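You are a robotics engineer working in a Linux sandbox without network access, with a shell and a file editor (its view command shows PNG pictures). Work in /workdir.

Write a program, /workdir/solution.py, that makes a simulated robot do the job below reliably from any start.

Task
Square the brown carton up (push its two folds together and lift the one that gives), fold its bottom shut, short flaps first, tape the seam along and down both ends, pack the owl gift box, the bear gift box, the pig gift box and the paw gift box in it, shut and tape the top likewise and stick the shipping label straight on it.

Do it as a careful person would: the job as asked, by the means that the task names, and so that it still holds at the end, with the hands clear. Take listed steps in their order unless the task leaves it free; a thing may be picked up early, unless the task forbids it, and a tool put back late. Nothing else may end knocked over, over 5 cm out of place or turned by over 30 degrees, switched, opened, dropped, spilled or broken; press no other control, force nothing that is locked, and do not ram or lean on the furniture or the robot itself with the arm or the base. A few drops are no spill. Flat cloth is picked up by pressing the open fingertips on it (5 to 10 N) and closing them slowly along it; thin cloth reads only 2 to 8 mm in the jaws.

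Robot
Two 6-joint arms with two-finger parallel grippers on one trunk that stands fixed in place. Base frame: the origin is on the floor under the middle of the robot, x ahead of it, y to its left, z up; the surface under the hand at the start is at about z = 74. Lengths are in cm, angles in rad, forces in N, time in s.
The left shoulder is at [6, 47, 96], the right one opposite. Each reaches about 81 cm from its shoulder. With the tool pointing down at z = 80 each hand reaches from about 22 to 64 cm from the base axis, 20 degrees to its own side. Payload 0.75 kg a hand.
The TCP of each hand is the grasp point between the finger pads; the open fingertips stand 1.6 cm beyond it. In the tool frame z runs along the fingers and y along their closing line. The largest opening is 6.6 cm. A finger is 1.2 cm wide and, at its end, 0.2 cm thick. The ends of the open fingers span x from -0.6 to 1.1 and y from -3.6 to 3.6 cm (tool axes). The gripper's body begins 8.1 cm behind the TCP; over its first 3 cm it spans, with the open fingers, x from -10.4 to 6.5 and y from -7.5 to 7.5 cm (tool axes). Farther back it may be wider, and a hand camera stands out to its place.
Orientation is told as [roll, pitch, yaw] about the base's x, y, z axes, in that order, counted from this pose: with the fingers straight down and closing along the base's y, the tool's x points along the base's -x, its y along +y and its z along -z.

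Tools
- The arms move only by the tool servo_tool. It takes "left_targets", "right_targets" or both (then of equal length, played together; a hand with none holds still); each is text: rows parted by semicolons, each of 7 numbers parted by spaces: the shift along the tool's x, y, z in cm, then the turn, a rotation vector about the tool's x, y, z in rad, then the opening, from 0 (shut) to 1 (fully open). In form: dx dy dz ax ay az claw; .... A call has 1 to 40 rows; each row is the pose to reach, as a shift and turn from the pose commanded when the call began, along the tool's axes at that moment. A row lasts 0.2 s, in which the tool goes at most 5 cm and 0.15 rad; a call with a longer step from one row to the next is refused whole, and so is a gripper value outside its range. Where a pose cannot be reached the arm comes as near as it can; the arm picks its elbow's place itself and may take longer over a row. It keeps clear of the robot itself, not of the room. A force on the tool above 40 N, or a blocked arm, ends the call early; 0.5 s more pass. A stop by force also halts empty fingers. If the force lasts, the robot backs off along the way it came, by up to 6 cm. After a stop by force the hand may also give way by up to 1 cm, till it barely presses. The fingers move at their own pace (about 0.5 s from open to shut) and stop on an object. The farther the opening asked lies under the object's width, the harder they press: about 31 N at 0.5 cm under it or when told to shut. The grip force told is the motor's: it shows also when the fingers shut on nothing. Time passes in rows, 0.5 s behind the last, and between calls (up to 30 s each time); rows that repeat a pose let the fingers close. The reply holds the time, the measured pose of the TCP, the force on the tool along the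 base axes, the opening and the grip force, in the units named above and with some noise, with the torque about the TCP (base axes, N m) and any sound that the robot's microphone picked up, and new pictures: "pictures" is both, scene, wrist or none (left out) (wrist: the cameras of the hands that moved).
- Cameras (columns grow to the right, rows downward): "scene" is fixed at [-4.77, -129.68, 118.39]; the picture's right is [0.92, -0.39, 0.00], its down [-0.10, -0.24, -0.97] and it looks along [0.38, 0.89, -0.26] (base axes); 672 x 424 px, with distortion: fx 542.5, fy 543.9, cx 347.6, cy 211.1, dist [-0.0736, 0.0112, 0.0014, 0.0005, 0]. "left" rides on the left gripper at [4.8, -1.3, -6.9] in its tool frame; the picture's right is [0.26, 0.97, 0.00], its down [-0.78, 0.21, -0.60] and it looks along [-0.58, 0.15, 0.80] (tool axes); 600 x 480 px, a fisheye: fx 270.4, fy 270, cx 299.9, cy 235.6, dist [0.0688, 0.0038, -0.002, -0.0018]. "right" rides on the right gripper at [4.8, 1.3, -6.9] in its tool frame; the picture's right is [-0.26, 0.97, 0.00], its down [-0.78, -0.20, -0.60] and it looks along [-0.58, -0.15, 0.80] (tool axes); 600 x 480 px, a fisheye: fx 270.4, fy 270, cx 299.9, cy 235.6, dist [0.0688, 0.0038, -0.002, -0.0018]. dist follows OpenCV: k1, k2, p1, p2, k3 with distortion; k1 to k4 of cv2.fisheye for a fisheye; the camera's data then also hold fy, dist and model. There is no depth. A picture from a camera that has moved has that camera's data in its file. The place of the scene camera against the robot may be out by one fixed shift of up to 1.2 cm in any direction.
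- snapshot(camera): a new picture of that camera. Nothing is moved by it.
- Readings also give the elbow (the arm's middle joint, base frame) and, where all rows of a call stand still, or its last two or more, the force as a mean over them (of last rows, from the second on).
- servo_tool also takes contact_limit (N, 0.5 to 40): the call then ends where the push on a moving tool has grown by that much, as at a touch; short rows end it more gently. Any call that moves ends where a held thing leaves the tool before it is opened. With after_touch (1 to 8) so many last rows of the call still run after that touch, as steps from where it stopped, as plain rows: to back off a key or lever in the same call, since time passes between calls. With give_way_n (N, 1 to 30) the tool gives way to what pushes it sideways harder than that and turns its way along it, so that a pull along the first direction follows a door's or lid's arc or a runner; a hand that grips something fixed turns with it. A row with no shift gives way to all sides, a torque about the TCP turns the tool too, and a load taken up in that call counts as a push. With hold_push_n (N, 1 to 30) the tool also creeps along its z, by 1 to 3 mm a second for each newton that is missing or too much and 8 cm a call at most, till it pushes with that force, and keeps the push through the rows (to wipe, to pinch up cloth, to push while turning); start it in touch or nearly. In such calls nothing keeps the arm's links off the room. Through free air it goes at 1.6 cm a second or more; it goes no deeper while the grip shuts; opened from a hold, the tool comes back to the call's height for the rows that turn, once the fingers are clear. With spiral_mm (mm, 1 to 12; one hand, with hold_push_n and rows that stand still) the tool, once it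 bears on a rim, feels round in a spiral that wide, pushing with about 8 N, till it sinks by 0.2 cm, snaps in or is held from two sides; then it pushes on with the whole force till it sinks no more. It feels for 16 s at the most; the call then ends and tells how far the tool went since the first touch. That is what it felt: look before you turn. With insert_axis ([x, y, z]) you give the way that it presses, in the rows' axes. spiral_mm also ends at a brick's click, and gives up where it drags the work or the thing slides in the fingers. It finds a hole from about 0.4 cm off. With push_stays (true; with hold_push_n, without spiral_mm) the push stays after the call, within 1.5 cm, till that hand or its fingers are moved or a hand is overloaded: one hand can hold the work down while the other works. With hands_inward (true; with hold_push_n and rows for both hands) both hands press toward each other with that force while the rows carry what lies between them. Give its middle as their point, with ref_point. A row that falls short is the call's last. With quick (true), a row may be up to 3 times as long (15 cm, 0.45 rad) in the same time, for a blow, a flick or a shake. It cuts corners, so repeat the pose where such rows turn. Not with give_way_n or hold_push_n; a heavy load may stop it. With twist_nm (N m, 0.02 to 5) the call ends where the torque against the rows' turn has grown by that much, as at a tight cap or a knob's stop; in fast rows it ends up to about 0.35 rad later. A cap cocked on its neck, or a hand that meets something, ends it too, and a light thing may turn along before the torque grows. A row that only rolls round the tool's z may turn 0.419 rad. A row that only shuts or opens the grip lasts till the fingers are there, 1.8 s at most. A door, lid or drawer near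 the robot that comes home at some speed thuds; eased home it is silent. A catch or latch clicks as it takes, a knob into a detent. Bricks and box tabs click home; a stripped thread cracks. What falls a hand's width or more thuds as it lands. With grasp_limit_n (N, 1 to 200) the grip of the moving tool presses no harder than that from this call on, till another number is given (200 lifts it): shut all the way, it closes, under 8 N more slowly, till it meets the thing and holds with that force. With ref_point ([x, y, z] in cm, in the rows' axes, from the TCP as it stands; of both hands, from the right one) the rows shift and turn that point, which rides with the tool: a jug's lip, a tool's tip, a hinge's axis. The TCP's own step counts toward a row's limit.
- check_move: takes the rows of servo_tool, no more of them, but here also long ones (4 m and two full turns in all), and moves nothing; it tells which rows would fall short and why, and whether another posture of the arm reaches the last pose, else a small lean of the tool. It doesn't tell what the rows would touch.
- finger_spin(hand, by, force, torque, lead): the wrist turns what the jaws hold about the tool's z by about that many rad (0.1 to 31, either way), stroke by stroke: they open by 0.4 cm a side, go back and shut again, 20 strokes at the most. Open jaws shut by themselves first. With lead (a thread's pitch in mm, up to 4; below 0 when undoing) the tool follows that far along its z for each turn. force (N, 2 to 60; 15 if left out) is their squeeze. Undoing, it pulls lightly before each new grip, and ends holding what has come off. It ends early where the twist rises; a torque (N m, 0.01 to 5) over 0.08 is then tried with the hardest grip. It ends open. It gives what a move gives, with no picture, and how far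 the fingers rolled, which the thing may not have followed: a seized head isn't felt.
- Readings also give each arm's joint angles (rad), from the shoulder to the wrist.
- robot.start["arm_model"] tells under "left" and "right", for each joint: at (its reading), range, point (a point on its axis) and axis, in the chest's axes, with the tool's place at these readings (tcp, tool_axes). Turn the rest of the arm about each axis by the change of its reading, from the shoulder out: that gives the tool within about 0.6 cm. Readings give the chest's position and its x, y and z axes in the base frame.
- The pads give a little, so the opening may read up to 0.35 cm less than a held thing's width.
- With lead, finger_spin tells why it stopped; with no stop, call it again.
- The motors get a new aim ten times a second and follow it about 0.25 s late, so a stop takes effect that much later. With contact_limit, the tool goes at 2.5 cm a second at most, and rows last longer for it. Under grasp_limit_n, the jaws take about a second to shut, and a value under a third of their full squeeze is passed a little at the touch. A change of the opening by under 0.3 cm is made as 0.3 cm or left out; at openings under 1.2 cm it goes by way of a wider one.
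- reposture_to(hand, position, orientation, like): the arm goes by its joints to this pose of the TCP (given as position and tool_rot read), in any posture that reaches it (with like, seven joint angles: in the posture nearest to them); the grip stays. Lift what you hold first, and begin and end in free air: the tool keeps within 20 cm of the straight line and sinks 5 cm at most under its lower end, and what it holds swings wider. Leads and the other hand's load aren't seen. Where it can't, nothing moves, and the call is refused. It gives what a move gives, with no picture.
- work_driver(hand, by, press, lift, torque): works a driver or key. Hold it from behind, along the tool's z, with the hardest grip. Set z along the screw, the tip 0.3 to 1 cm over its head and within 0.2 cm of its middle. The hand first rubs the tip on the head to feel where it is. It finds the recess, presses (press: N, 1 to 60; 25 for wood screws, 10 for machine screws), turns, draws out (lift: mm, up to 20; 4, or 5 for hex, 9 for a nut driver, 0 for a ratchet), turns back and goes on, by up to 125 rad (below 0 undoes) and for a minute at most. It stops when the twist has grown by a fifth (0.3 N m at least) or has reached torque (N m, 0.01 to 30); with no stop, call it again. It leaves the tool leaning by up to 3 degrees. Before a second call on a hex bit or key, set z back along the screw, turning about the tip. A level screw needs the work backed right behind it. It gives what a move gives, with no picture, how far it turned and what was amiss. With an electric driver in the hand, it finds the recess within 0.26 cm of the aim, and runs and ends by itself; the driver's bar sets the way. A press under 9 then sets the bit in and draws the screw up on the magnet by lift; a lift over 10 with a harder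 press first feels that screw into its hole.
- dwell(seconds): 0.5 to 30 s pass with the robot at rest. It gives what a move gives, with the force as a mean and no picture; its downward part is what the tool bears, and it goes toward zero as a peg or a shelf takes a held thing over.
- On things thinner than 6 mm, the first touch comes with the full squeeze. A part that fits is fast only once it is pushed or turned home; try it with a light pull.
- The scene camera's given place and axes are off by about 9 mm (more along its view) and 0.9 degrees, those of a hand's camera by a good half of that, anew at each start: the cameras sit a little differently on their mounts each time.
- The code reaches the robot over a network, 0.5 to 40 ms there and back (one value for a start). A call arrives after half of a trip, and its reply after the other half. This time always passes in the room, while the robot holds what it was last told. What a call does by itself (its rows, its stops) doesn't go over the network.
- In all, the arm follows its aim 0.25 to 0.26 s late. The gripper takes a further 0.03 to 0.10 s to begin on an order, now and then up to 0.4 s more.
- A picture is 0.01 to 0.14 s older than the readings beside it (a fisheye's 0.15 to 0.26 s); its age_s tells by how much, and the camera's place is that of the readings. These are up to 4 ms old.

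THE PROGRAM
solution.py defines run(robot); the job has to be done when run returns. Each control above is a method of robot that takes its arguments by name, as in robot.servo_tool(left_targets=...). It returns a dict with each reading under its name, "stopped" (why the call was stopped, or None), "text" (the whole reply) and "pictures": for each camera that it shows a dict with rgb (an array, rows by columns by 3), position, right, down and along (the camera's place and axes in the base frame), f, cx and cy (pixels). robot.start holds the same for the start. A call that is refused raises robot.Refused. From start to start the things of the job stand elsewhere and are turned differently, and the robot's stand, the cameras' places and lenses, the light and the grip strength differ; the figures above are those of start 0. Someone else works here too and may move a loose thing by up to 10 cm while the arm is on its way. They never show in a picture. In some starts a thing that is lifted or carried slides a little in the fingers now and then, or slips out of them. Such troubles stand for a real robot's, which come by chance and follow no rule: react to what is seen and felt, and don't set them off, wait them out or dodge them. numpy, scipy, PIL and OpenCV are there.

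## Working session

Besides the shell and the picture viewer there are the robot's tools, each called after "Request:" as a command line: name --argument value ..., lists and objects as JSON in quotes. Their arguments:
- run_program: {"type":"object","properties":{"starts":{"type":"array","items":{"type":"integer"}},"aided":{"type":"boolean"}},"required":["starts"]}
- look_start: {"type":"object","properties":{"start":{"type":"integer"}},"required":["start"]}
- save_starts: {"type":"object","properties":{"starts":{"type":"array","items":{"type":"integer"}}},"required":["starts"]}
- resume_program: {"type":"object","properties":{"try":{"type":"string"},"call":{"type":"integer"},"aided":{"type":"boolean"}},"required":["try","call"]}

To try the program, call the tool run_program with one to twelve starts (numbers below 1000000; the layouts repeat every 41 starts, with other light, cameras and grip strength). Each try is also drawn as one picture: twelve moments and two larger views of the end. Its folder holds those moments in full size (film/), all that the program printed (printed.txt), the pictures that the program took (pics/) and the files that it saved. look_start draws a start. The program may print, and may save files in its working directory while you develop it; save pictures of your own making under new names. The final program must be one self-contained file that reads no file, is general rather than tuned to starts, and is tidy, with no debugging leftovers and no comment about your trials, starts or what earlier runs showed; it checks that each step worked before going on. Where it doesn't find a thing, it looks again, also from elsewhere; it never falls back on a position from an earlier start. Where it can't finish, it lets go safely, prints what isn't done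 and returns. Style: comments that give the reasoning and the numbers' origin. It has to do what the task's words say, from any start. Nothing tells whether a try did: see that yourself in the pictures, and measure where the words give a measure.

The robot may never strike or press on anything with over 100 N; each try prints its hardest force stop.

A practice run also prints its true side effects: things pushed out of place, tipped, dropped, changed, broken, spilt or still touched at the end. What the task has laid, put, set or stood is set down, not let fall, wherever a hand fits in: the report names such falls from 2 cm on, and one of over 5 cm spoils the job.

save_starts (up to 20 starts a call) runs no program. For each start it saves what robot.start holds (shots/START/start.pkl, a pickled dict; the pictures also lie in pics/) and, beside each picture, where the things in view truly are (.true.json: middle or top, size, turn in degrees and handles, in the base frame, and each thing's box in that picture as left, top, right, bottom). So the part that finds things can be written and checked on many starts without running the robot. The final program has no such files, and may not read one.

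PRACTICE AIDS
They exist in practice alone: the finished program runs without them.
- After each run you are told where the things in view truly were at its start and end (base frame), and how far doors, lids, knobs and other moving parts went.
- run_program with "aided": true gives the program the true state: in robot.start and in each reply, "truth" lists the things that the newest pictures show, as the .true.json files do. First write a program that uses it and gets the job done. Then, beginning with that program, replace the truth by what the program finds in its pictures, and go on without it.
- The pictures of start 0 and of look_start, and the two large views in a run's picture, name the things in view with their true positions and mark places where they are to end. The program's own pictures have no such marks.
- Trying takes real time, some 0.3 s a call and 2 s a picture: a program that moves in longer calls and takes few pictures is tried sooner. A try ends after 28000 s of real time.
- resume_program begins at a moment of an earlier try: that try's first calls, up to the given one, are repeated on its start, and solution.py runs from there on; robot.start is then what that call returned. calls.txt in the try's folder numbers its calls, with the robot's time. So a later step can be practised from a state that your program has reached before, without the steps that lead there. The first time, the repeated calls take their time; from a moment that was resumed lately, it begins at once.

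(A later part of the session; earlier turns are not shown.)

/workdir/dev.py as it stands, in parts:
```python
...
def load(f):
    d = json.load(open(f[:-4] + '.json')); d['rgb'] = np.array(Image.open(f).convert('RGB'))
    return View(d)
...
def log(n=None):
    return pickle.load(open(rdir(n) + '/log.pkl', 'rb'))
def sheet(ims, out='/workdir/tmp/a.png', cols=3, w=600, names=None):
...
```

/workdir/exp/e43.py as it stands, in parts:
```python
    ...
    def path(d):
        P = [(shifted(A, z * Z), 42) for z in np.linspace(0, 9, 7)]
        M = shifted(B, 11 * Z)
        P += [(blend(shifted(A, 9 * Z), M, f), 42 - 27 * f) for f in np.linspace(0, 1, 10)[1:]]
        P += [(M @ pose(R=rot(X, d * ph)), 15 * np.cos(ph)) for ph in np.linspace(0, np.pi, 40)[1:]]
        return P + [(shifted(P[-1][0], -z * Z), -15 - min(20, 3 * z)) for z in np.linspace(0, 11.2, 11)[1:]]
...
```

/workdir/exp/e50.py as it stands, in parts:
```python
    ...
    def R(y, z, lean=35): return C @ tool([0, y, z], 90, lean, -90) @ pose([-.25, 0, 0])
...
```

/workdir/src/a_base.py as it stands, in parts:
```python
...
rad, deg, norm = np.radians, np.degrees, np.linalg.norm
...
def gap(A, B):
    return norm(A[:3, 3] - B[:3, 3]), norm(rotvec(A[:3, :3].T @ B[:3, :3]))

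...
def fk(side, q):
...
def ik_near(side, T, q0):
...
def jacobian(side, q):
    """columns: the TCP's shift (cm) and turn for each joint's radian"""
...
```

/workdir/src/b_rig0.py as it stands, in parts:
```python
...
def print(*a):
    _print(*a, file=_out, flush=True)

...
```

View /workdir/tmp/a.png

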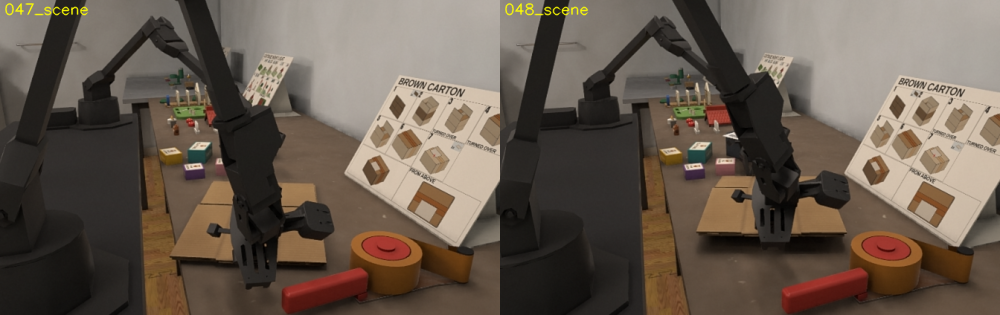

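```bash
cd /workdir
for n in 21 29 31 33 34 36 37 45 47 48; do echo "## e$n"; cat exp/e$n.py; done
```

```text
## e21
def main(g):
    go(g, left=tool([28, 16, 106], -50, 20))
    g.snap('scene'); K = upright(g, 90)
    G = lambda K, z: K @ pose([0, 8.2, z], rot(Z, -rad(0)) @ DOWN)
    go(g, right=G(K, 31), rc=0.6)
    g.move(right=G(K, 21.5), v=8); g.move(rc=0, hold=3)
    K2 = pose([37, -11, 74], rot(Z, rad(145)))
    g.move(right=[G(K, 23.5), G(K2, 23.5), G(K2, 21.5)], v=8); g.move(rc=0.5, hold=3); g.move(right=G(K2, 31), pictures='scene'); state(g)
    K = upright(g, 145)
    if gap(K, K2)[1] > 0.4: K = K2
    g.mem['K'] = K
    H = {'right': K @ pose([0, 8.2, 18.1], rot(Z, -rad(90))), 'left': K @ pose([0, -8.2, 18.1], rot(Z, rad(90)))}
    def P(s, th, r, lean=30):
        return tool(apply(H[s], [r * np.sin(rad(th)), 0, r * np.cos(rad(th))]), -85 if s == 'left' else 55, lean)
    def both(*a, **k):
        g.move(left=[P('left', *x) for x in a], right=[P('right', *x) for x in a], pictures='scene', **k); state(g)
    go(g, left=P('left', -15, 12, 45), right=P('right', -15, 12, 45), lc=0, rc=0)
    both((-15, 6.5, 45), (0, 6.5, 45), (20, 6.5, 45), (45, 6.2, 45), v=5)
    both((65, 5.8, 45), (90, 5.2, 45), v=5)
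    dwell(g, 30)
    both((65, 5.8, 45), (30, 7, 45), (0, 11, 45), v=5)
    g.move(right=shifted(g.cmd['right'], [0, -5, 5]))
    go(g, right=aim('right', [46, -44, 77], 6, 85, 30, 30), rc=1)
    g.snap('right'); print(g.truth.get('red tape gun'))
## e29
def main(g):
    global GRIP
    g.snap('scene'); K = g.mem['K'] = upright(g, 145)
    G0 = pose([41.5, -46.7, 76.9], rot(Z, rad(6)))
    tests = ((5.4, 0.5), (3.0, 1.1), (4.6, 1.1))
    for u, w in tests:
        gr = lambda beta: pose([u + .25, 0, w - 1.1], rot(Y, -rad(beta)) @ rot(Z, np.pi) @ DOWN) @ pose([-.25, 0, -1.1])
        GRIP = gr(0); G = G0 @ GRIP
        q = ik('right', G); q[5] = np.clip(q[5], -3.0, 3.0); G = fk('right', q)[0]
        go(g, right=shifted(G, 6 * Z), rc=0.8)
        g.move(right=G, v=8); g.move(rc=0, hold=4)
        g.move(right=shifted(G, 22 * Z), v=8, hold=8, pictures='scene')
        T = true_gun(g.truth['red tape gun'], g.now['right'] @ inv(gr(45)))[0]
        D = inv(g.now['right'] @ inv(GRIP)) @ T
        beta = deg(rotvec(D[:3, :3])[1]); ix = np.ix_([0, 2], [0, 2])
        print('GRIP', u, w, 'turn', deg(rotvec(D[:3, :3])).round(1), 'pivot', np.linalg.solve(np.eye(2) - D[ix], D[[0, 2], 3]).round(2))
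        if (u, w) == tests[-1]: break
        nose = pose([24.3, 0, -2.9])
        g.move(right=[G @ inv(GRIP) @ nose @ pose(R=rot(Y, rad(b))) @ inv(nose) @ gr(b) for b in np.linspace(beta, 0, 6)], v=7)
        g.move(rc=0.8, hold=3); g.move(right=shifted(G, 9 * Z), pictures='wrist'); t = g.truth['red tape gun']; print(t)
        G0 = pose(t['handles'][0], rot(Z, rad(t['yaw'])))
    GRIP = inv(T) @ g.now['right']
    L = lambda z, x=6: K @ tool([x, 0, z], 160, 35)
    go(g, left=L(28), lc=1)
    g.move(left=L(17.0), v=5)
    go(g, right=gun_pose(K, -18, 16, -50), pictures='both'); roller(g, K); g.snap('left')
    g.mem['GRIP'] = GRIP
## e31
def main(g):
    global GRIP
    GRIP = g.mem['GRIP']; g.snap('scene'); K = upright(g, 145)
    y = 5.0
    to = lambda *k: stroke(g, K, *k, y=y)
    g.move(right=gun_pose(K, -9, 22, 10, y)); g.mem['key'] = (-9, 22, 10, 0, 0)
    H = 19.55; F = -12
    def lay(a, b): to((a, H + 1, 10, 0, 0), (a, H, 10, 0, 0), (a, H, 10, 0, F), (b, H, 10, 0, F))
    def up(b): to((b, H, 10, 0, 0), (b, H + 1, 10, 0, 0))
    lay(-9, -7); up(-7); lay(-5, -2); up(-2); lay(3, 7)
    to((-3, H, 10, 0, F)); to((8, H, 10, 0, F))
    to((8, H, -20, 0, -6))
    for t in (-28, -36, -44, -52):
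        to((8, H, t, 0, -5))
        if 'snap' in g.reply.get('heard', ''): break
    to((8, H + 3, t, 0, 0), (4, H + 3, 10, 0, 0))
    y = 0
    g.move(right=gun_pose(K, 4, H + 3, 10, y))
    lay(4, 8)
    to((9, H, 35, 0, -10), (10, H, 55, 0, -8))
    to((11.3, H, 62, 0, -8))
    to((12.3, H, 66, 0, -8))
    to((12.3, 18, 68, 0, -2))
    to((12.6, 17.5, 68, -5, -2))
    to((12.6, 14, 68, -5, -1)); state(g)
    for t in (60, 52, 44, 36, 28):
        to((12.6, 14, t, -5, -1))
        if 'snap' in g.reply.get('heard', ''): break
    to((12.6, 14, t, 0, 0), (16, 14, t, 0, 0), (16, 26, 10, 0, 0)); state(g)
    g.move(left=shifted(g.cmd['left'], [0, 5, 8]))
    g.move(right=[gun_pose(K, 5, 26, 0, 10), gun_pose(K, -22, 22, 0, 22)])
    go(g, left=aim('left', apply(K, [11, 0, 16]), -55, 45, 20, 15), lc=1, pictures='both')
## e33
def main(g):
    global GRIP
    GRIP = g.mem['GRIP']; g.snap('scene'); K = upright(g, 145)
    H = 19.55
    s = lambda *k, **kw: to(g, K, *k, **kw)
    s(dict(x=-3, y=2.5, z=H + 1), dict(z=H), fz=-15)
    for y in (1.8, 1.2, .6, 0, -.6, -1):
        s(y=y)
        if 'heard' in g.reply: break
    else:
        for x in (-5, -7, -9, -11):
            s(x=x)
            if 'heard' in g.reply: break
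    s(y=-1); s(x=0)
    s(dict(fz=0), dict(z=H + .7), dict(x=1), dict(z=H), fz=-15); s(x=3); s(x=5)
    s(dict(fz=0), dict(z=H + .7), dict(x=9), dict(z=H), fz=-15); s(x=11); s(x=3); s(x=11)
    s(dict(fz=0), z=H + 3); s(z=H + 5); s(z=H + 8); s(z=H + 11); s(z=H + 13)
## e34
def main(g):
    global GRIP
    GRIP = g.mem['GRIP']; g.snap('scene'); K = upright(g, 145)
    H = 19.55
    s = lambda *k, **kw: to(g, K, *k, **kw)
    s(y=-.5, x=10, t=35, fz=-12)
    s(x=12, t=40, fz=-10)
    s(x=13, t=45, fz=-4)
    s(dict(x=14.3, t=62, fz=0, z=19), z=16.6)
    s(dict(x=12.6), fx=-5)
    s(fx=-7)
    s(z=15); s(z=13)
    for t in (55, 48, 41, 34, 27, 20):
        s(t=t, fx=-4)
        if 'snap' in g.reply.get('heard', ''): break
    else:
        s(z=12); s(z=11); s(z=10)
    s(dict(fx=0), x=16); s(z=26, t=10); state(g)
    g.move(left=shifted(g.cmd['left'], [0, 0, 8]))
    g.move(right=[gun_pose(K, 5, 26, 0, 10), gun_pose(K, -22, 22, 0, 22)])
    go(g, left=aim('left', apply(K, [11, 0, 16]), -55, 35, 20, 15), lc=1, pictures='both')
## e36
def main(g):
    def lab(): t = g.truth.get('shipping label'); print('  LABEL', t and (t['centre'], t['yaw'], t['tilt'], t['foot_top_z'], t['size']), g.truth.get('label feeder', {}).get('centre'))
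    K = g.mem['K']
    t = {'centre': [48.0, 25.6, 81.5], 'yaw': -65}
    B = g.mem['B'] = pose(t['centre'], rot(Z, rad(t['yaw'] + 90)))
    def H(x, z, p): return pose([x, 0, z], rot(Y, rad(p)) @ axes(X, x=-Y)) @ pose([0, 0, -1.6])
    g.move(left=B @ H(-7.5, -0.6, 20), lc=0.5, v=6)
    g.move(left=B @ H(-4.1, -0.6, 20), v=3, pictures='wrist'); lab()
    g.move(lc=0, hold=4, pictures='both'); lab()
    g.move(left=B @ H(-6, 0, 20), v=3, pictures='both'); lab()
    g.move(left=B @ H(-9, 2, 20), v=3, pictures='both'); lab()
    g.move(left=B @ H(-11, 16, 20), v=6, pictures='both'); lab()
    D = K @ pose([0, 0, 18.3], rot(Z, np.pi))
    g.move(left=D @ H(-5, 6, 20), pictures='both'); lab()
## e37
def main(g):
    def lab(): t = g.truth.get('shipping label'); print('  LABEL', t and (apply(inv(D), t['centre']).round(1), t['yaw'], t['tilt'], t['foot_top_z']))
    K = g.mem['K']
    def H(x, z, p): return pose([x, 0, z], rot(Y, rad(p)) @ axes(X, x=-Y)) @ pose([0, 0, -1.6])
    D = K @ pose([0, 0, 18.3], rot(Z, np.pi))
    g.move(left=D @ H(-4.1, 3, 22), v=3, pictures='both'); lab()
    g.move(left=D @ H(-4.1, 0.8, 25), v=3, pictures='both'); lab()
    g.move(lc=0.2, hold=3, pictures='both'); lab()
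    g.move(left=D @ H(-6, 0.8, 25), v=3, pictures='both'); lab()
    g.move(left=D @ H(-9, 1.5, 25), v=3, pictures='both'); lab()
    g.move(left=D @ H(-12, 6, 25), v=6)
    go(g, left=aim('left', D[:3, 3], -45, 65, 18, 15), lc=1, pictures='both'); lab()
## e45
def main(g):
    g.snap('scene'); K = upright(g, 145)
    K2 = pose([37.5, -3, 74], rot(Z, rad(95)))
    def cage(s, K, out=0, f=0):
        m = -MIRROR[s]; n = m * unit([1, -1, 0])
        T = K @ tool(vec(m * 11.3, -m * 8.3, 14.5) + (out - 2.6 + .4) * n, 135 if m > 0 else -45, 35)
        return (T, .8, np.r_[-f * K[:3, :3] @ n, 0, 0, 0]) if f else T
    go(g, **{s: shifted(cage(s, K, 4), 8 * Z) for s in SIDES}, lc=.8, rc=.8, flip={s: False for s in SIDES})
    g.move(**{s: [cage(s, K, 3), cage(s, K, .5)] for s in SIDES}, v=6)
    g.play({s: [cage(s, K, 0, f) for f in (1, 2, 3)] + [cage(s, blend(K, K2, u), 0, 3) for u in np.linspace(0, 1, 25)] for s in SIDES})
    g.move(**{s: [cage(s, K2, 3), shifted(cage(s, K2, 4), 9 * Z)] for s in SIDES}, v=6)
    K = K2
    L = lambda z: K @ tool([1, 6, z], 200, 20)
    def H(C, out=0, p=25):
        return C @ pose([-(11 + out - 1.9), 8.15, -4.6], rot(Y, rad(p)) @ axes(X, x=-Z)) @ pose([-.25, 0, -1.1])
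    A = K @ pose([0, 0, 9.15])
    go(g, left=L(24), right=shifted(H(A, 4.5), 14 * Z), lc=0, rc=.45, flip={s: False for s in SIDES})
    g.move(left=L(18.2), right=H(A, 4), v=8)
    z = 18.2 + g.now['left'][2, 3] - g.cmd['left'][2, 3]
    g.play({'left': [(L(z), 0, vec(0, 0, -f, 0, 0, 0)) for f in (10, 13, 16)]})
    row = lambda C, c, f, out=0: (H(C, out), c, np.r_[f * C[:3, 0], 0, 0, 0])
    g.play({'right': [row(A, .45, max(0, 5 - 2.2 * o), o) for o in np.linspace(3.6, 0, 9)]}, pictures='both'); state(g)
    g.play({'right': [row(A, c, f) for c, f in zip((.3, .15, 0, 0, 0, 0, 0), (5, 5, 5, 5, 5, 2, 0))]}, pictures='both'); state(g)
    g.move(left=[L(26), shifted(L(32), [0, 20, 0])])
    B = pose([42, -5, 74 + 8.4], rot(Z, rad(90)) @ rot(X, rad(90)))
    g.move(right=H(shifted(A, 8 * Z)), v=6, pictures='scene'); state(g)
    dwell(g, 5); g.snap('scene'); state(g)
    g.move(right=[H(blend(shifted(A, 8 * Z), shifted(B, 9 * Z), f)) for f in (.1, .2, .3, .4, .5)], pictures='scene'); state(g)
    g.move(right=[H(blend(shifted(A, 8 * Z), shifted(B, 9 * Z), f)) for f in (.6, .7, .8, .9, 1)], pictures='scene'); state(g)
    g.move(right=H(B), v=6, pictures='scene'); state(g)
    g.move(rc=.15, hold=3); g.move(right=H(B, 4), v=5, pictures='scene'); state(g)
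## e47
def main(g):
    K = pose([37.5, -3, 74], rot(Z, rad(95)))
    L = lambda z: K @ tool([1, 6, z], 200, 20)
    def H(C, out=0, p=25):
        return C @ pose([-(11 + out - 1.9), 8.15, -4.6], rot(Y, rad(p)) @ axes(X, x=-Z)) @ pose([-.25, 0, -1.1])
    A = K @ pose([0, 0, 9.15])
    g.play({'left': [(g.cmd['left'], 0, vec(0, 0, -f, 0, 0, 0)) for f in (10, 5, 0)]})
    g.move(left=[L(26), shifted(L(32), [0, 25, 0])])
    K = pose([38, -2, 74], rot(Z, rad(90)))
    E = lambda t, up=0: K @ pose([11.2, 0, up], rot(Y, rad(t))) @ pose([-11.2, 0, 9.15], rot(X, np.pi))
    g.move(right=H(shifted(A, 8 * Z)), v=6)
    M = shifted(K, 20 * Z) @ pose(R=rot(X, rad(90)))
    g.move(right=[H(blend(shifted(A, 8 * Z), M, f)) for f in np.linspace(.1, 1, 10)] + [H(blend(M, E(32, 4), f)) for f in np.linspace(.1, 1, 10)], pictures='scene'); state(g)
    g.move(right=[H(E(t), 0, 25 - 32 + t) for t in np.linspace(32, 0, 9)], v=6, pictures='scene'); state(g)
    g.move(rc=.15, hold=3); g.move(right=[H(E(0), 4, -7), H(E(0, 10), 4, -7)], v=8, pictures='scene'); state(g)
    K = upright(g, 90); K2 = pose([37, -11, 74], rot(Z, rad(143)))
    def cage(s, K, out=0, f=0):
        m = -MIRROR[s]; n = m * unit([1, -1, 0])
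        T = K @ tool(vec(m * 11.3, -m * 8.3, 8.8) + (out - 2.6 + .4) * n, 135 if m > 0 else -20, 42 if m > 0 else 36, 0 if m > 0 else -20)
        return (T, .8, np.r_[-f * K[:3, :3] @ n, 0, 0, 0]) if f else T
    go(g, **{s: shifted(cage(s, K, 5), 14 * Z) for s in SIDES}, lc=.8, rc=.8, flip={s: False for s in SIDES})
    g.move(**{s: [cage(s, K, 4), cage(s, K, .5)] for s in SIDES}, v=8)
    g.play({s: [cage(s, K, 0, f) for f in (1, 2, 3)] + [cage(s, blend(K, K2, u), 0, 3) for u in np.linspace(0, 1, 25)] for s in SIDES}, pictures='scene'); state(g)
    g.move(**{s: [cage(s, K2, 3), shifted(cage(s, K2, 4), 15 * Z)] for s in SIDES}, v=8)
    K = K2
    def P(s, th, r, long, lean=30):
        m = -MIRROR[s]
        F = K @ (pose([0, -m * 8.2, 10.3], rot(Z, m * np.pi / 2)) if long else pose([m * 11.17, 0, 9.9], rot(Z, (m + 1) * np.pi / 2)))
        return F @ tool([r * np.sin(rad(th)), 0, r * np.cos(rad(th))], 0 if not long or m < 0 else 40, lean, 0 if long else m * 90)
    def both(long, *a, **k):
        g.move(**{s: [P(s, x[0], x[1], long, x[2]) for x in a] for s in SIDES}, pictures='scene', v=5, **k); state(g)
    go(g, **{s: P(s, -15, 13, 0, 25) for s in SIDES}, lc=0, rc=0)
    both(0, (-15, 6.5, 25), (0, 6.5, 25), (20, 6.5, 25), (45, 6.5, 25), (65, 6.2, 25), (88, 5.8, 25), (100, 5.5, 22))
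    dwell(g, 20)
    both(0, (88, 5.8, 25), (65, 6.5, 25), (30, 7, 25), (0, 12, 25))
    go(g, **{s: P(s, -15, 13, 1, 45) for s in SIDES}, lc=0, rc=0)
    both(1, (-15, 6.5, 45), (0, 6.5, 45), (20, 6.5, 45))
    both(1, (35, 6.3, 45))
    both(1, (50, 6.2, 45), (65, 5.8, 45), (85, 5.2, 45))
## e48
def main(g):
    K = pose([38.2, -5.9, 74], rot(Z, rad(84))); K2 = pose([37, -11, 74], rot(Z, rad(143)))
    G = lambda K, z: K @ pose([0, 8.2, z], DOWN)
    g.move(right=shifted(g.cmd['right'], [0, -5, 8]))
    go(g, right=G(K, 26), rc=0.6)
    g.move(right=G(K, 14.5), v=8); g.move(rc=0, hold=3)
    g.move(right=[G(K2, 14.7)], v=8); g.move(rc=0.5, hold=3); g.move(right=G(K2, 26), pictures='scene'); state(g)
    K = K2
    def P(s, th, r, long, lean=30):
        m = -MIRROR[s]
        F = K @ (pose([0, -m * 8.2, 10.3], rot(Z, m * np.pi / 2)) if long else pose([m * 11.17, 0, 9.9], rot(Z, (m + 1) * np.pi / 2)))
        return F @ tool([r * np.sin(rad(th)), 0, r * np.cos(rad(th))], 0 if not long or m < 0 else 40, lean, 0 if long else m * 90)
    def both(long, *a, **k):
        g.move(**{s: [P(s, x[0], x[1], long, x[2]) for x in a] for s in SIDES}, pictures='scene', v=5, **k); state(g)
    go(g, **{s: P(s, -15, 13, 0, 25) for s in SIDES}, lc=0, rc=0)
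    both(0, (-15, 6.5, 25), (0, 6.5, 25), (20, 6.5, 25), (45, 6.5, 25), (65, 6.2, 25), (88, 5.8, 25), (100, 5.5, 22))
    dwell(g, 20)
    both(0, (88, 5.8, 25), (65, 6.5, 25), (30, 7, 25), (0, 12, 25))
    go(g, **{s: P(s, -15, 13, 1, 45) for s in SIDES}, lc=0, rc=0)
    both(1, (-15, 6.5, 45), (0, 6.5, 45), (20, 6.5, 45))
    both(1, (35, 6.3, 45))
    both(1, (50, 6.2, 45), (65, 5.8, 45), (85, 5.2, 45))
```

```bash
cd /workdir && cat exp/e30.py | head -30; ls shots/3 shots/3/pics; python3 - <<'EOF'
import pickle,json
d=pickle.load(open('shots/3/start.pkl','rb'))
print({k:(type(v).__name__) for k,v in d.items()})
t=json.load(open('shots/3/pics/000_scene.true.json'))
print(type(t), [ (x['name']) for x in (t['things'] if isinstance(t,dict) else t)])
for x in (t['things'] if isinstance(t,dict) else t):
    if x['name'] in('owl gift box','label feeder','shipping label','red tape gun','brown carton right wall','brown carton back top flap'): print(x)
from dev import *
sheet([f'shots/{n}/pics/000_{c}.png' for n in (3,12) for c in ('scene','left','right')],cols=3,w=520)
EOF
head -30 tmp/lay.py
```

```text
def main(g):
    global GRIP
    K = g.mem['K']; g.mem['key'] = (-17, 15, -35, 0, 0); GRIP = grip(55)
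    def cal():
        global GRIP
        g.mem['GRIP'] = GRIP = inv(true_gun(g.truth['red tape gun'], g.now['right'] @ inv(GRIP))[0]) @ g.cmd['right']
    g.snap('scene'); cal(); g.move(right=gun_pose(K, -17, 15, -35))
    to = lambda *k: stroke(g, K, *k)
    to((-15, 14, -40, 0, 0)); cal()
    to((-12.6, 14, -40, 0, 0))
    for f in (2, 3, 4, 5):
        to((-12.6, 14, -40, f, 0))
        if 'heard' in g.reply: break
    to((-12.6, 14.5, -40, 5, 1), (-12.6, 18.3, -40, 5, 1))
    to((-12.2, 19.2, -35, 4, -3), (-11.3, 19.55, -25, 1, -6), (-9, 19.55, -10, 1, -7))
    to((-3, 19.55, 5, 1, -7))
    L = lambda z: K @ tool([1, -5.8, z], 125, 45)
    g.move(left=[shifted(g.cmd['left'], 4 * Z), K @ tool([5, -6, 22], 140, 40), L(21)], lc=0, v=8)
    g.move(left=L(17), v=5, pictures='scene'); state(g); K = upright(g, 145)
    to((5, 19.55, 25, 1, -7))
    to((11.3, 19.55, 45, 1, -7))
    to((12.2, 19.2, 60, -3, -4), (12.6, 18.3, 68, -5, -1))
    to((12.6, 14, 68, -5, -1)); state(g)
    for t in (60, 52, 44, 36, 28):
        to((12.6, 14, t, -5, -1))
        if 'snap' in g.reply.get('heard', ''): break
    to((12.6, 14, t, 0, 0), (16, 14, t, 0, 0), (16, 26, 10, 0, 0)); state(g)
    g.move(left=shifted(g.cmd['left'], [0, 5, 8]))
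    g.move(right=[gun_pose(K, 5, 26, 0, 10), gun_pose(K, -22, 22, 0, 22)])
    go(g, left=aim('left', apply(K, [11, 0, 16]), -55, 35, 20, 15), lc=1, pictures='both')
shots/3:
pics
start.pkl

shots/3/pics:
000_left.json
000_left.png
000_left.true.json
000_right.json
000_right.png
000_right.true.json
000_scene.json
000_scene.png
000_scene.true.json
{'stopped': 'NoneType', 'text': 'str', 't': 'float', 'left_position': 'list', 'left_tool_rot': 'list', 'left_wrist_force': 'list', 'left_wrist_torque': 'list', 'left_width': 'float', 'left_finger_force': 'float', 'left_joint angles': 'list', 'left_elbow': 'list', 'right_position': 'list', 'right_tool_rot': 'list', 'right_wrist_force': 'list', 'right_wrist_torque': 'list', 'right_width': 'float', 'right_finger_force': 'float', 'right_joint angles': 'list', 'right_elbow': 'list', 'chest position': 'list', 'chest axes': 'list', 'pictures': 'dict', 'arm_model': 'dict'}
<class 'dict'> ['owl gift box', 'brown carton inside', 'bear gift box', 'pig gift box', 'paw gift box', 'shipping label', 'brown carton left bottom flap', 'brown carton front bottom flap', 'brown carton left wall', 'brown carton back bottom flap', 'brown carton back wall', 'brown carton left top flap', 'brown carton front top flap', 'brown carton right bottom flap', 'brown carton right wall', 'brown carton back top flap']
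{'name': 'owl gift box', 'centre': [32.9, 21.6, 76.1], 'size': [9.2, 5.4, 4.2], 'yaw': -75.0, 'tilt': 0, 'foot_top_z': [74.0, 78.2], 'box': [253, 187, 285, 213]}
{'name': 'shipping label', 'centre': [60.6, 5.4, 81.5], 'size': [7.6, 11.4, 0.0], 'yaw': -90.0, 'tilt': 0, 'foot_top_z': [81.4, 81.6], 'box': [359, 184, 409, 197]}
{'name': 'brown carton right wall', 'centre': [37.3, -32.2, 74.5], 'moves': 'turns', 'axis': [-0.98, 0.19, 0.0], 'pivot': [38.9, -24.3, 74.3], 'now': 2.0, 'shut_open': [90.0, 0.0], 'box': [316, 315, 370, 320]}
{'name': 'brown carton back top flap', 'centre': [46.9, -31.0, 75.1], 'handles': [[50.1, -31.6, 75.1]], 'moves': 'turns', 'axis': [0.19, 0.98, 0.0], 'pivot': [42.9, -30.2, 75.1], 'now': 0.0, 'shut_open': [90.0, 0.0], 'box': [356, 258, 414, 314]}
import sys; sys.path.insert(0,'/workdir')
from dev import *
ims=[]
S=2.1
def px(p): return (int((55-p[1])*S),int((80-p[0])*S))
def rect(im,c,sz,yaw,col):
    R=rot(Z,rad(yaw))[:2,:2]; P=[px(np.array(c[:2])+R@(np.array(sz[:2])*k/2)) for k in ([1,1],[1,-1],[-1,-1],[-1,1])]
    cv2.polylines(im,[np.array(P)],True,col,1,cv2.LINE_AA)
for n in range(40):
    T={}
    for f in glob.glob(f'/workdir/shots/{n}/pics/*.true.json'):
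        for t in json.load(open(f))['things']: T[t['name']]=t
    im=np.full((int(70*S),int(140*S),3),255,np.uint8); im[-1]=0; im[:,-1]=0
    cv2.line(im,px((18,60)),px((18,-60)),(0,0,0)); cv2.line(im,px((18,0)),px((80,0)),(200,200,200)); cv2.line(im,px((40,60)),px((40,-90)),(200,200,200))
    cv2.circle(im,px((6,47)),int(60*S),(200,200,255)); cv2.circle(im,px((6,-47)),int(60*S),(200,200,255))
    for k,t in T.items():
        if 'gift' in k: rect(im,t['centre'],t['size'],t['yaw'],(0,150,0))
        elif k=='shipping label': rect(im,t['centre'],t['size'],t['yaw'],(0,0,255)); rect(im,np.array(t['centre'])+2.6*heading(rad(t['yaw']+90)),[12,11.8],t['yaw'],(0,0,0))
        elif 'gun' in k:
            h=np.array(t['handles'][0] if 'handles' in t else t['centre']); R=rot(Z,rad(t['yaw']))
            cv2.line(im,px(h+R@[-6,0,0]),px(h+R@[7,0,0]),(255,0,0),3); cv2.circle(im,px(h+R@[12.6,2.45,0]),int(5.5*S),(255,0,0)); cv2.circle(im,px(h+R@[23.4,-3.3,0]),3,(255,0,0))
        elif k=='brown carton inside':
            R=rot(Z,rad(t['yaw']+90)); c=np.array(t['top'])+R@[4.5,-8,0]; rect(im,c,[26,38],t['yaw']+90,(150,90,0))
        elif 'carton' not in k and 'size' in t and 'centre' in t and 'feeder' not in k: rect(im,t['centre'],t['size'],t.get('yaw',0),(150,150,150))
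    cv2.putText(im,str(n),(3,im.shape[0]-4),0,.45,(0,0,0))
    ims.append(im)
sheet(ims,cols=5,w=ims[0].shape[1])
```

View /workdir/tmp/a.png

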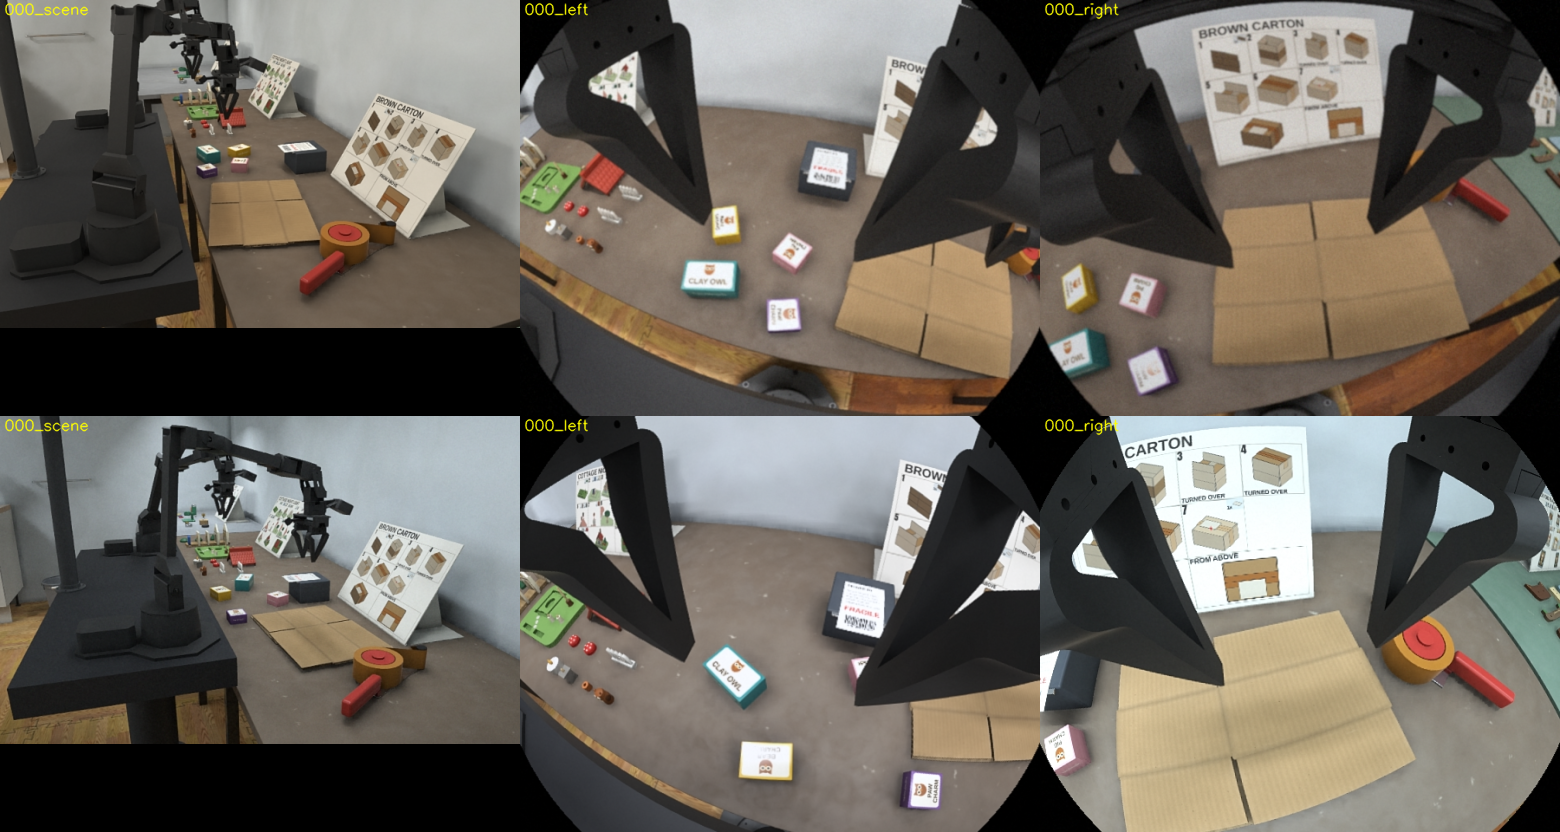

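```bash
cd /workdir && python3 - <<'EOF'
from dev import *
a=np.array(Image.open('shots/12/pics/000_right.png').convert('RGB'))[::-1,::-1]
b=np.array(Image.open('shots/3/pics/000_right.png').convert('RGB'))[::-1,::-1]
sheet([a[100:225,175:300],b[80:180,215:315]],cols=2,w=420)
for n in range(40):
    T={}
    for f in glob.glob(f'/workdir/shots/{n}/pics/*.true.json'):
        for t in json.load(open(f))['things']: T[t['name']]=t
    miss=[k for k in ('red tape gun','shipping label','brown carton inside','owl gift box','bear gift box','pig gift box','paw gift box') if k not in T]
    oth=[k for k in T if not any(w in k for w in ('carton','gift','label','gun'))]
    if miss or oth: print(n,miss,oth, end='; ')
    if n<40 and [T[k+' gift box']['size'] for k in ('owl','bear','pig','paw')]!=[[9.2,5.4,4.2],[7,5,3.2],[5.2,5.2,3.4],[5.2,5.2,2.8]]: print('size',n,[T[k+' gift box']['size'] for k in ('owl','bear','pig','paw')])
EOF
```

```text
0 ['red tape gun'] []; 1 ['red tape gun'] []; 2 ['red tape gun'] []; 3 ['red tape gun'] []; 4 ['red tape gun'] []; 5 ['red tape gun'] []; 6 ['red tape gun'] []; 7 ['red tape gun'] []; 8 ['red tape gun'] []; 9 ['red tape gun'] []; 10 ['red tape gun'] []; 11 ['red tape gun'] []; 13 ['red tape gun'] []; 14 ['red tape gun'] []; 15 ['red tape gun'] []; 16 ['red tape gun'] []; 17 ['red tape gun'] []; 18 ['red tape gun'] []; 19 ['red tape gun'] []; 20 ['red tape gun'] []; 21 ['red tape gun'] []; 22 ['red tape gun'] []; 23 ['red tape gun'] []; 24 ['red tape gun'] []; 25 ['red tape gun'] []; 26 ['red tape gun'] ['cottage roof', 'picket fence', 'little owl']; 27 ['red tape gun'] []; 28 ['red tape gun'] []; 29 ['red tape gun'] []; 30 ['red tape gun'] []; 31 ['red tape gun'] []; 32 ['red tape gun'] []; 33 ['red tape gun'] []; 34 ['red tape gun'] []; 35 ['red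 tape gun'] []; 36 ['red tape gun'] []; 37 ['red tape gun'] []; 38 ['red tape gun'] []; 39 ['red tape gun'] []; 
```

View /workdir/tmp/a.png

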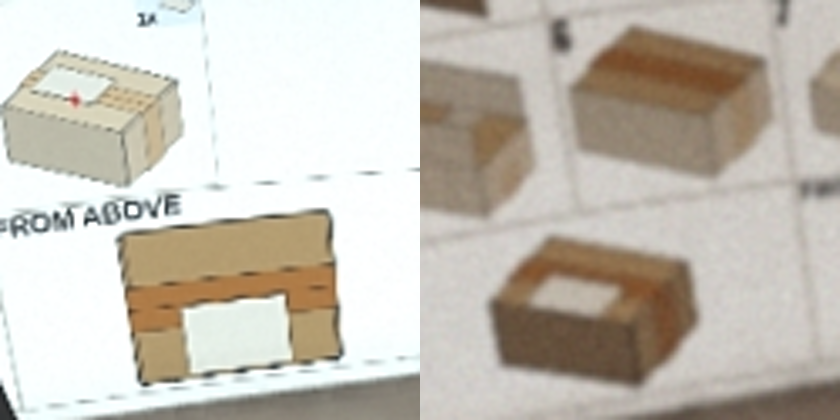

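```bash
cd /workdir && ls runs | cut -d_ -f2 | sort | uniq -c | tr '\n' ' ' && cat > tmp/lag.py <<'EOF'
import sys; sys.path.insert(0,'/workdir')
from dev import *
import collections
D=collections.defaultdict(list)
for d in sorted(glob.glob('runs/*')):
    if not os.path.exists(d+'/log.pkl'): continue
    L=pickle.load(open(d+'/log.pkl','rb')); prev=None
    for e in L:
        if not isinstance(e,dict) or 'sent' not in e or 'left_position' not in e['reply']: continue
        r=e['reply']
        for s in ('left','right'):
            if prev is None or r['stopped'] or gap(prev['sent'][s],e['sent'][s])[0]<3: continue
            if norm(r[s+'_wrist_force'])>6 or 1.5<r[s+'_width']<2.2: continue
            q=np.delete(r[s+'_joint angles'],2); qs=ik_near(s,e['sent'][s],q)
            if qs is None: continue
            T,el,wr=fk(s,q); J=jacobian(s,q)
            g=J.T@np.r_[-Z,np.cross(-8*T[:3,2],-Z)]
            D[d.split('_')[1],s].append((qs-q,e['lag'][s],g,J))
        prev=e
for k,v in D.items():
    if len(v)<8: continue
    E,Lg,G,J=map(np.array,zip(*v)); print(k,len(v)); R=[]
    for j in range(6):
        A=np.column_stack([Lg[:,j],np.ones(len(v)),G[:,j]/30]); w=np.ones(len(v))
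        for _ in range(10):
            c=np.linalg.lstsq(A*w[:,None],E[:,j]*w,rcond=1e-4)[0]; r=E[:,j]-A@c; w=1/np.sqrt(1+(r/.002)**2)
        R.append(r); print('  ',j,(c*1000).round(1),'res',np.percentile(abs(r)*1000,[50,90]).round(1))
    print('   cart',np.percentile(abs(np.einsum('nij,jn->ni',J[:,:3],np.array(R))),[50,90],axis=0).round(2).tolist())
EOF
python3 tmp/lag.py
```

```text
      7 start0      47 start16       2 start18       2 start33       1 start39 ('start16', 'left') 81
   0 [ 2.5  4.  -0. ] res [2.5 8.3]
   1 [ 19.2  62.3 -41.7] res [ 3.6 14.2]
   2 [ 11.9 -21.4  32.6] res [ 7.4 15.2]
   3 [  5.7 -10.  -88.3] res [ 5.1 24. ]
   4 [  1.5 -12.  -78.7] res [ 4.  11.2]
   5 [ 8.3  2.4 -0. ] res [20.  45.8]
   cart [[0.2, 0.14, 0.27], [0.54, 0.4, 0.62]]
('start16', 'right') 148
   0 [2.1 5.  0. ] res [ 5.5 13.7]
   1 [ 10.  -10.4   6.4] res [ 7.2 17. ]
   2 [  6.8  14.5 -19. ] res [ 3.7 14.5]
   3 [  4.9   1.7 -30.3] res [11.  27.8]
   4 [  4.6  -5.3 -37.1] res [ 4.5 14.3]
   5 [ 2.   7.6 -0. ] res [ 7.3 23.4]
   cart [[0.13, 0.16, 0.26], [0.41, 0.43, 0.74]]
```

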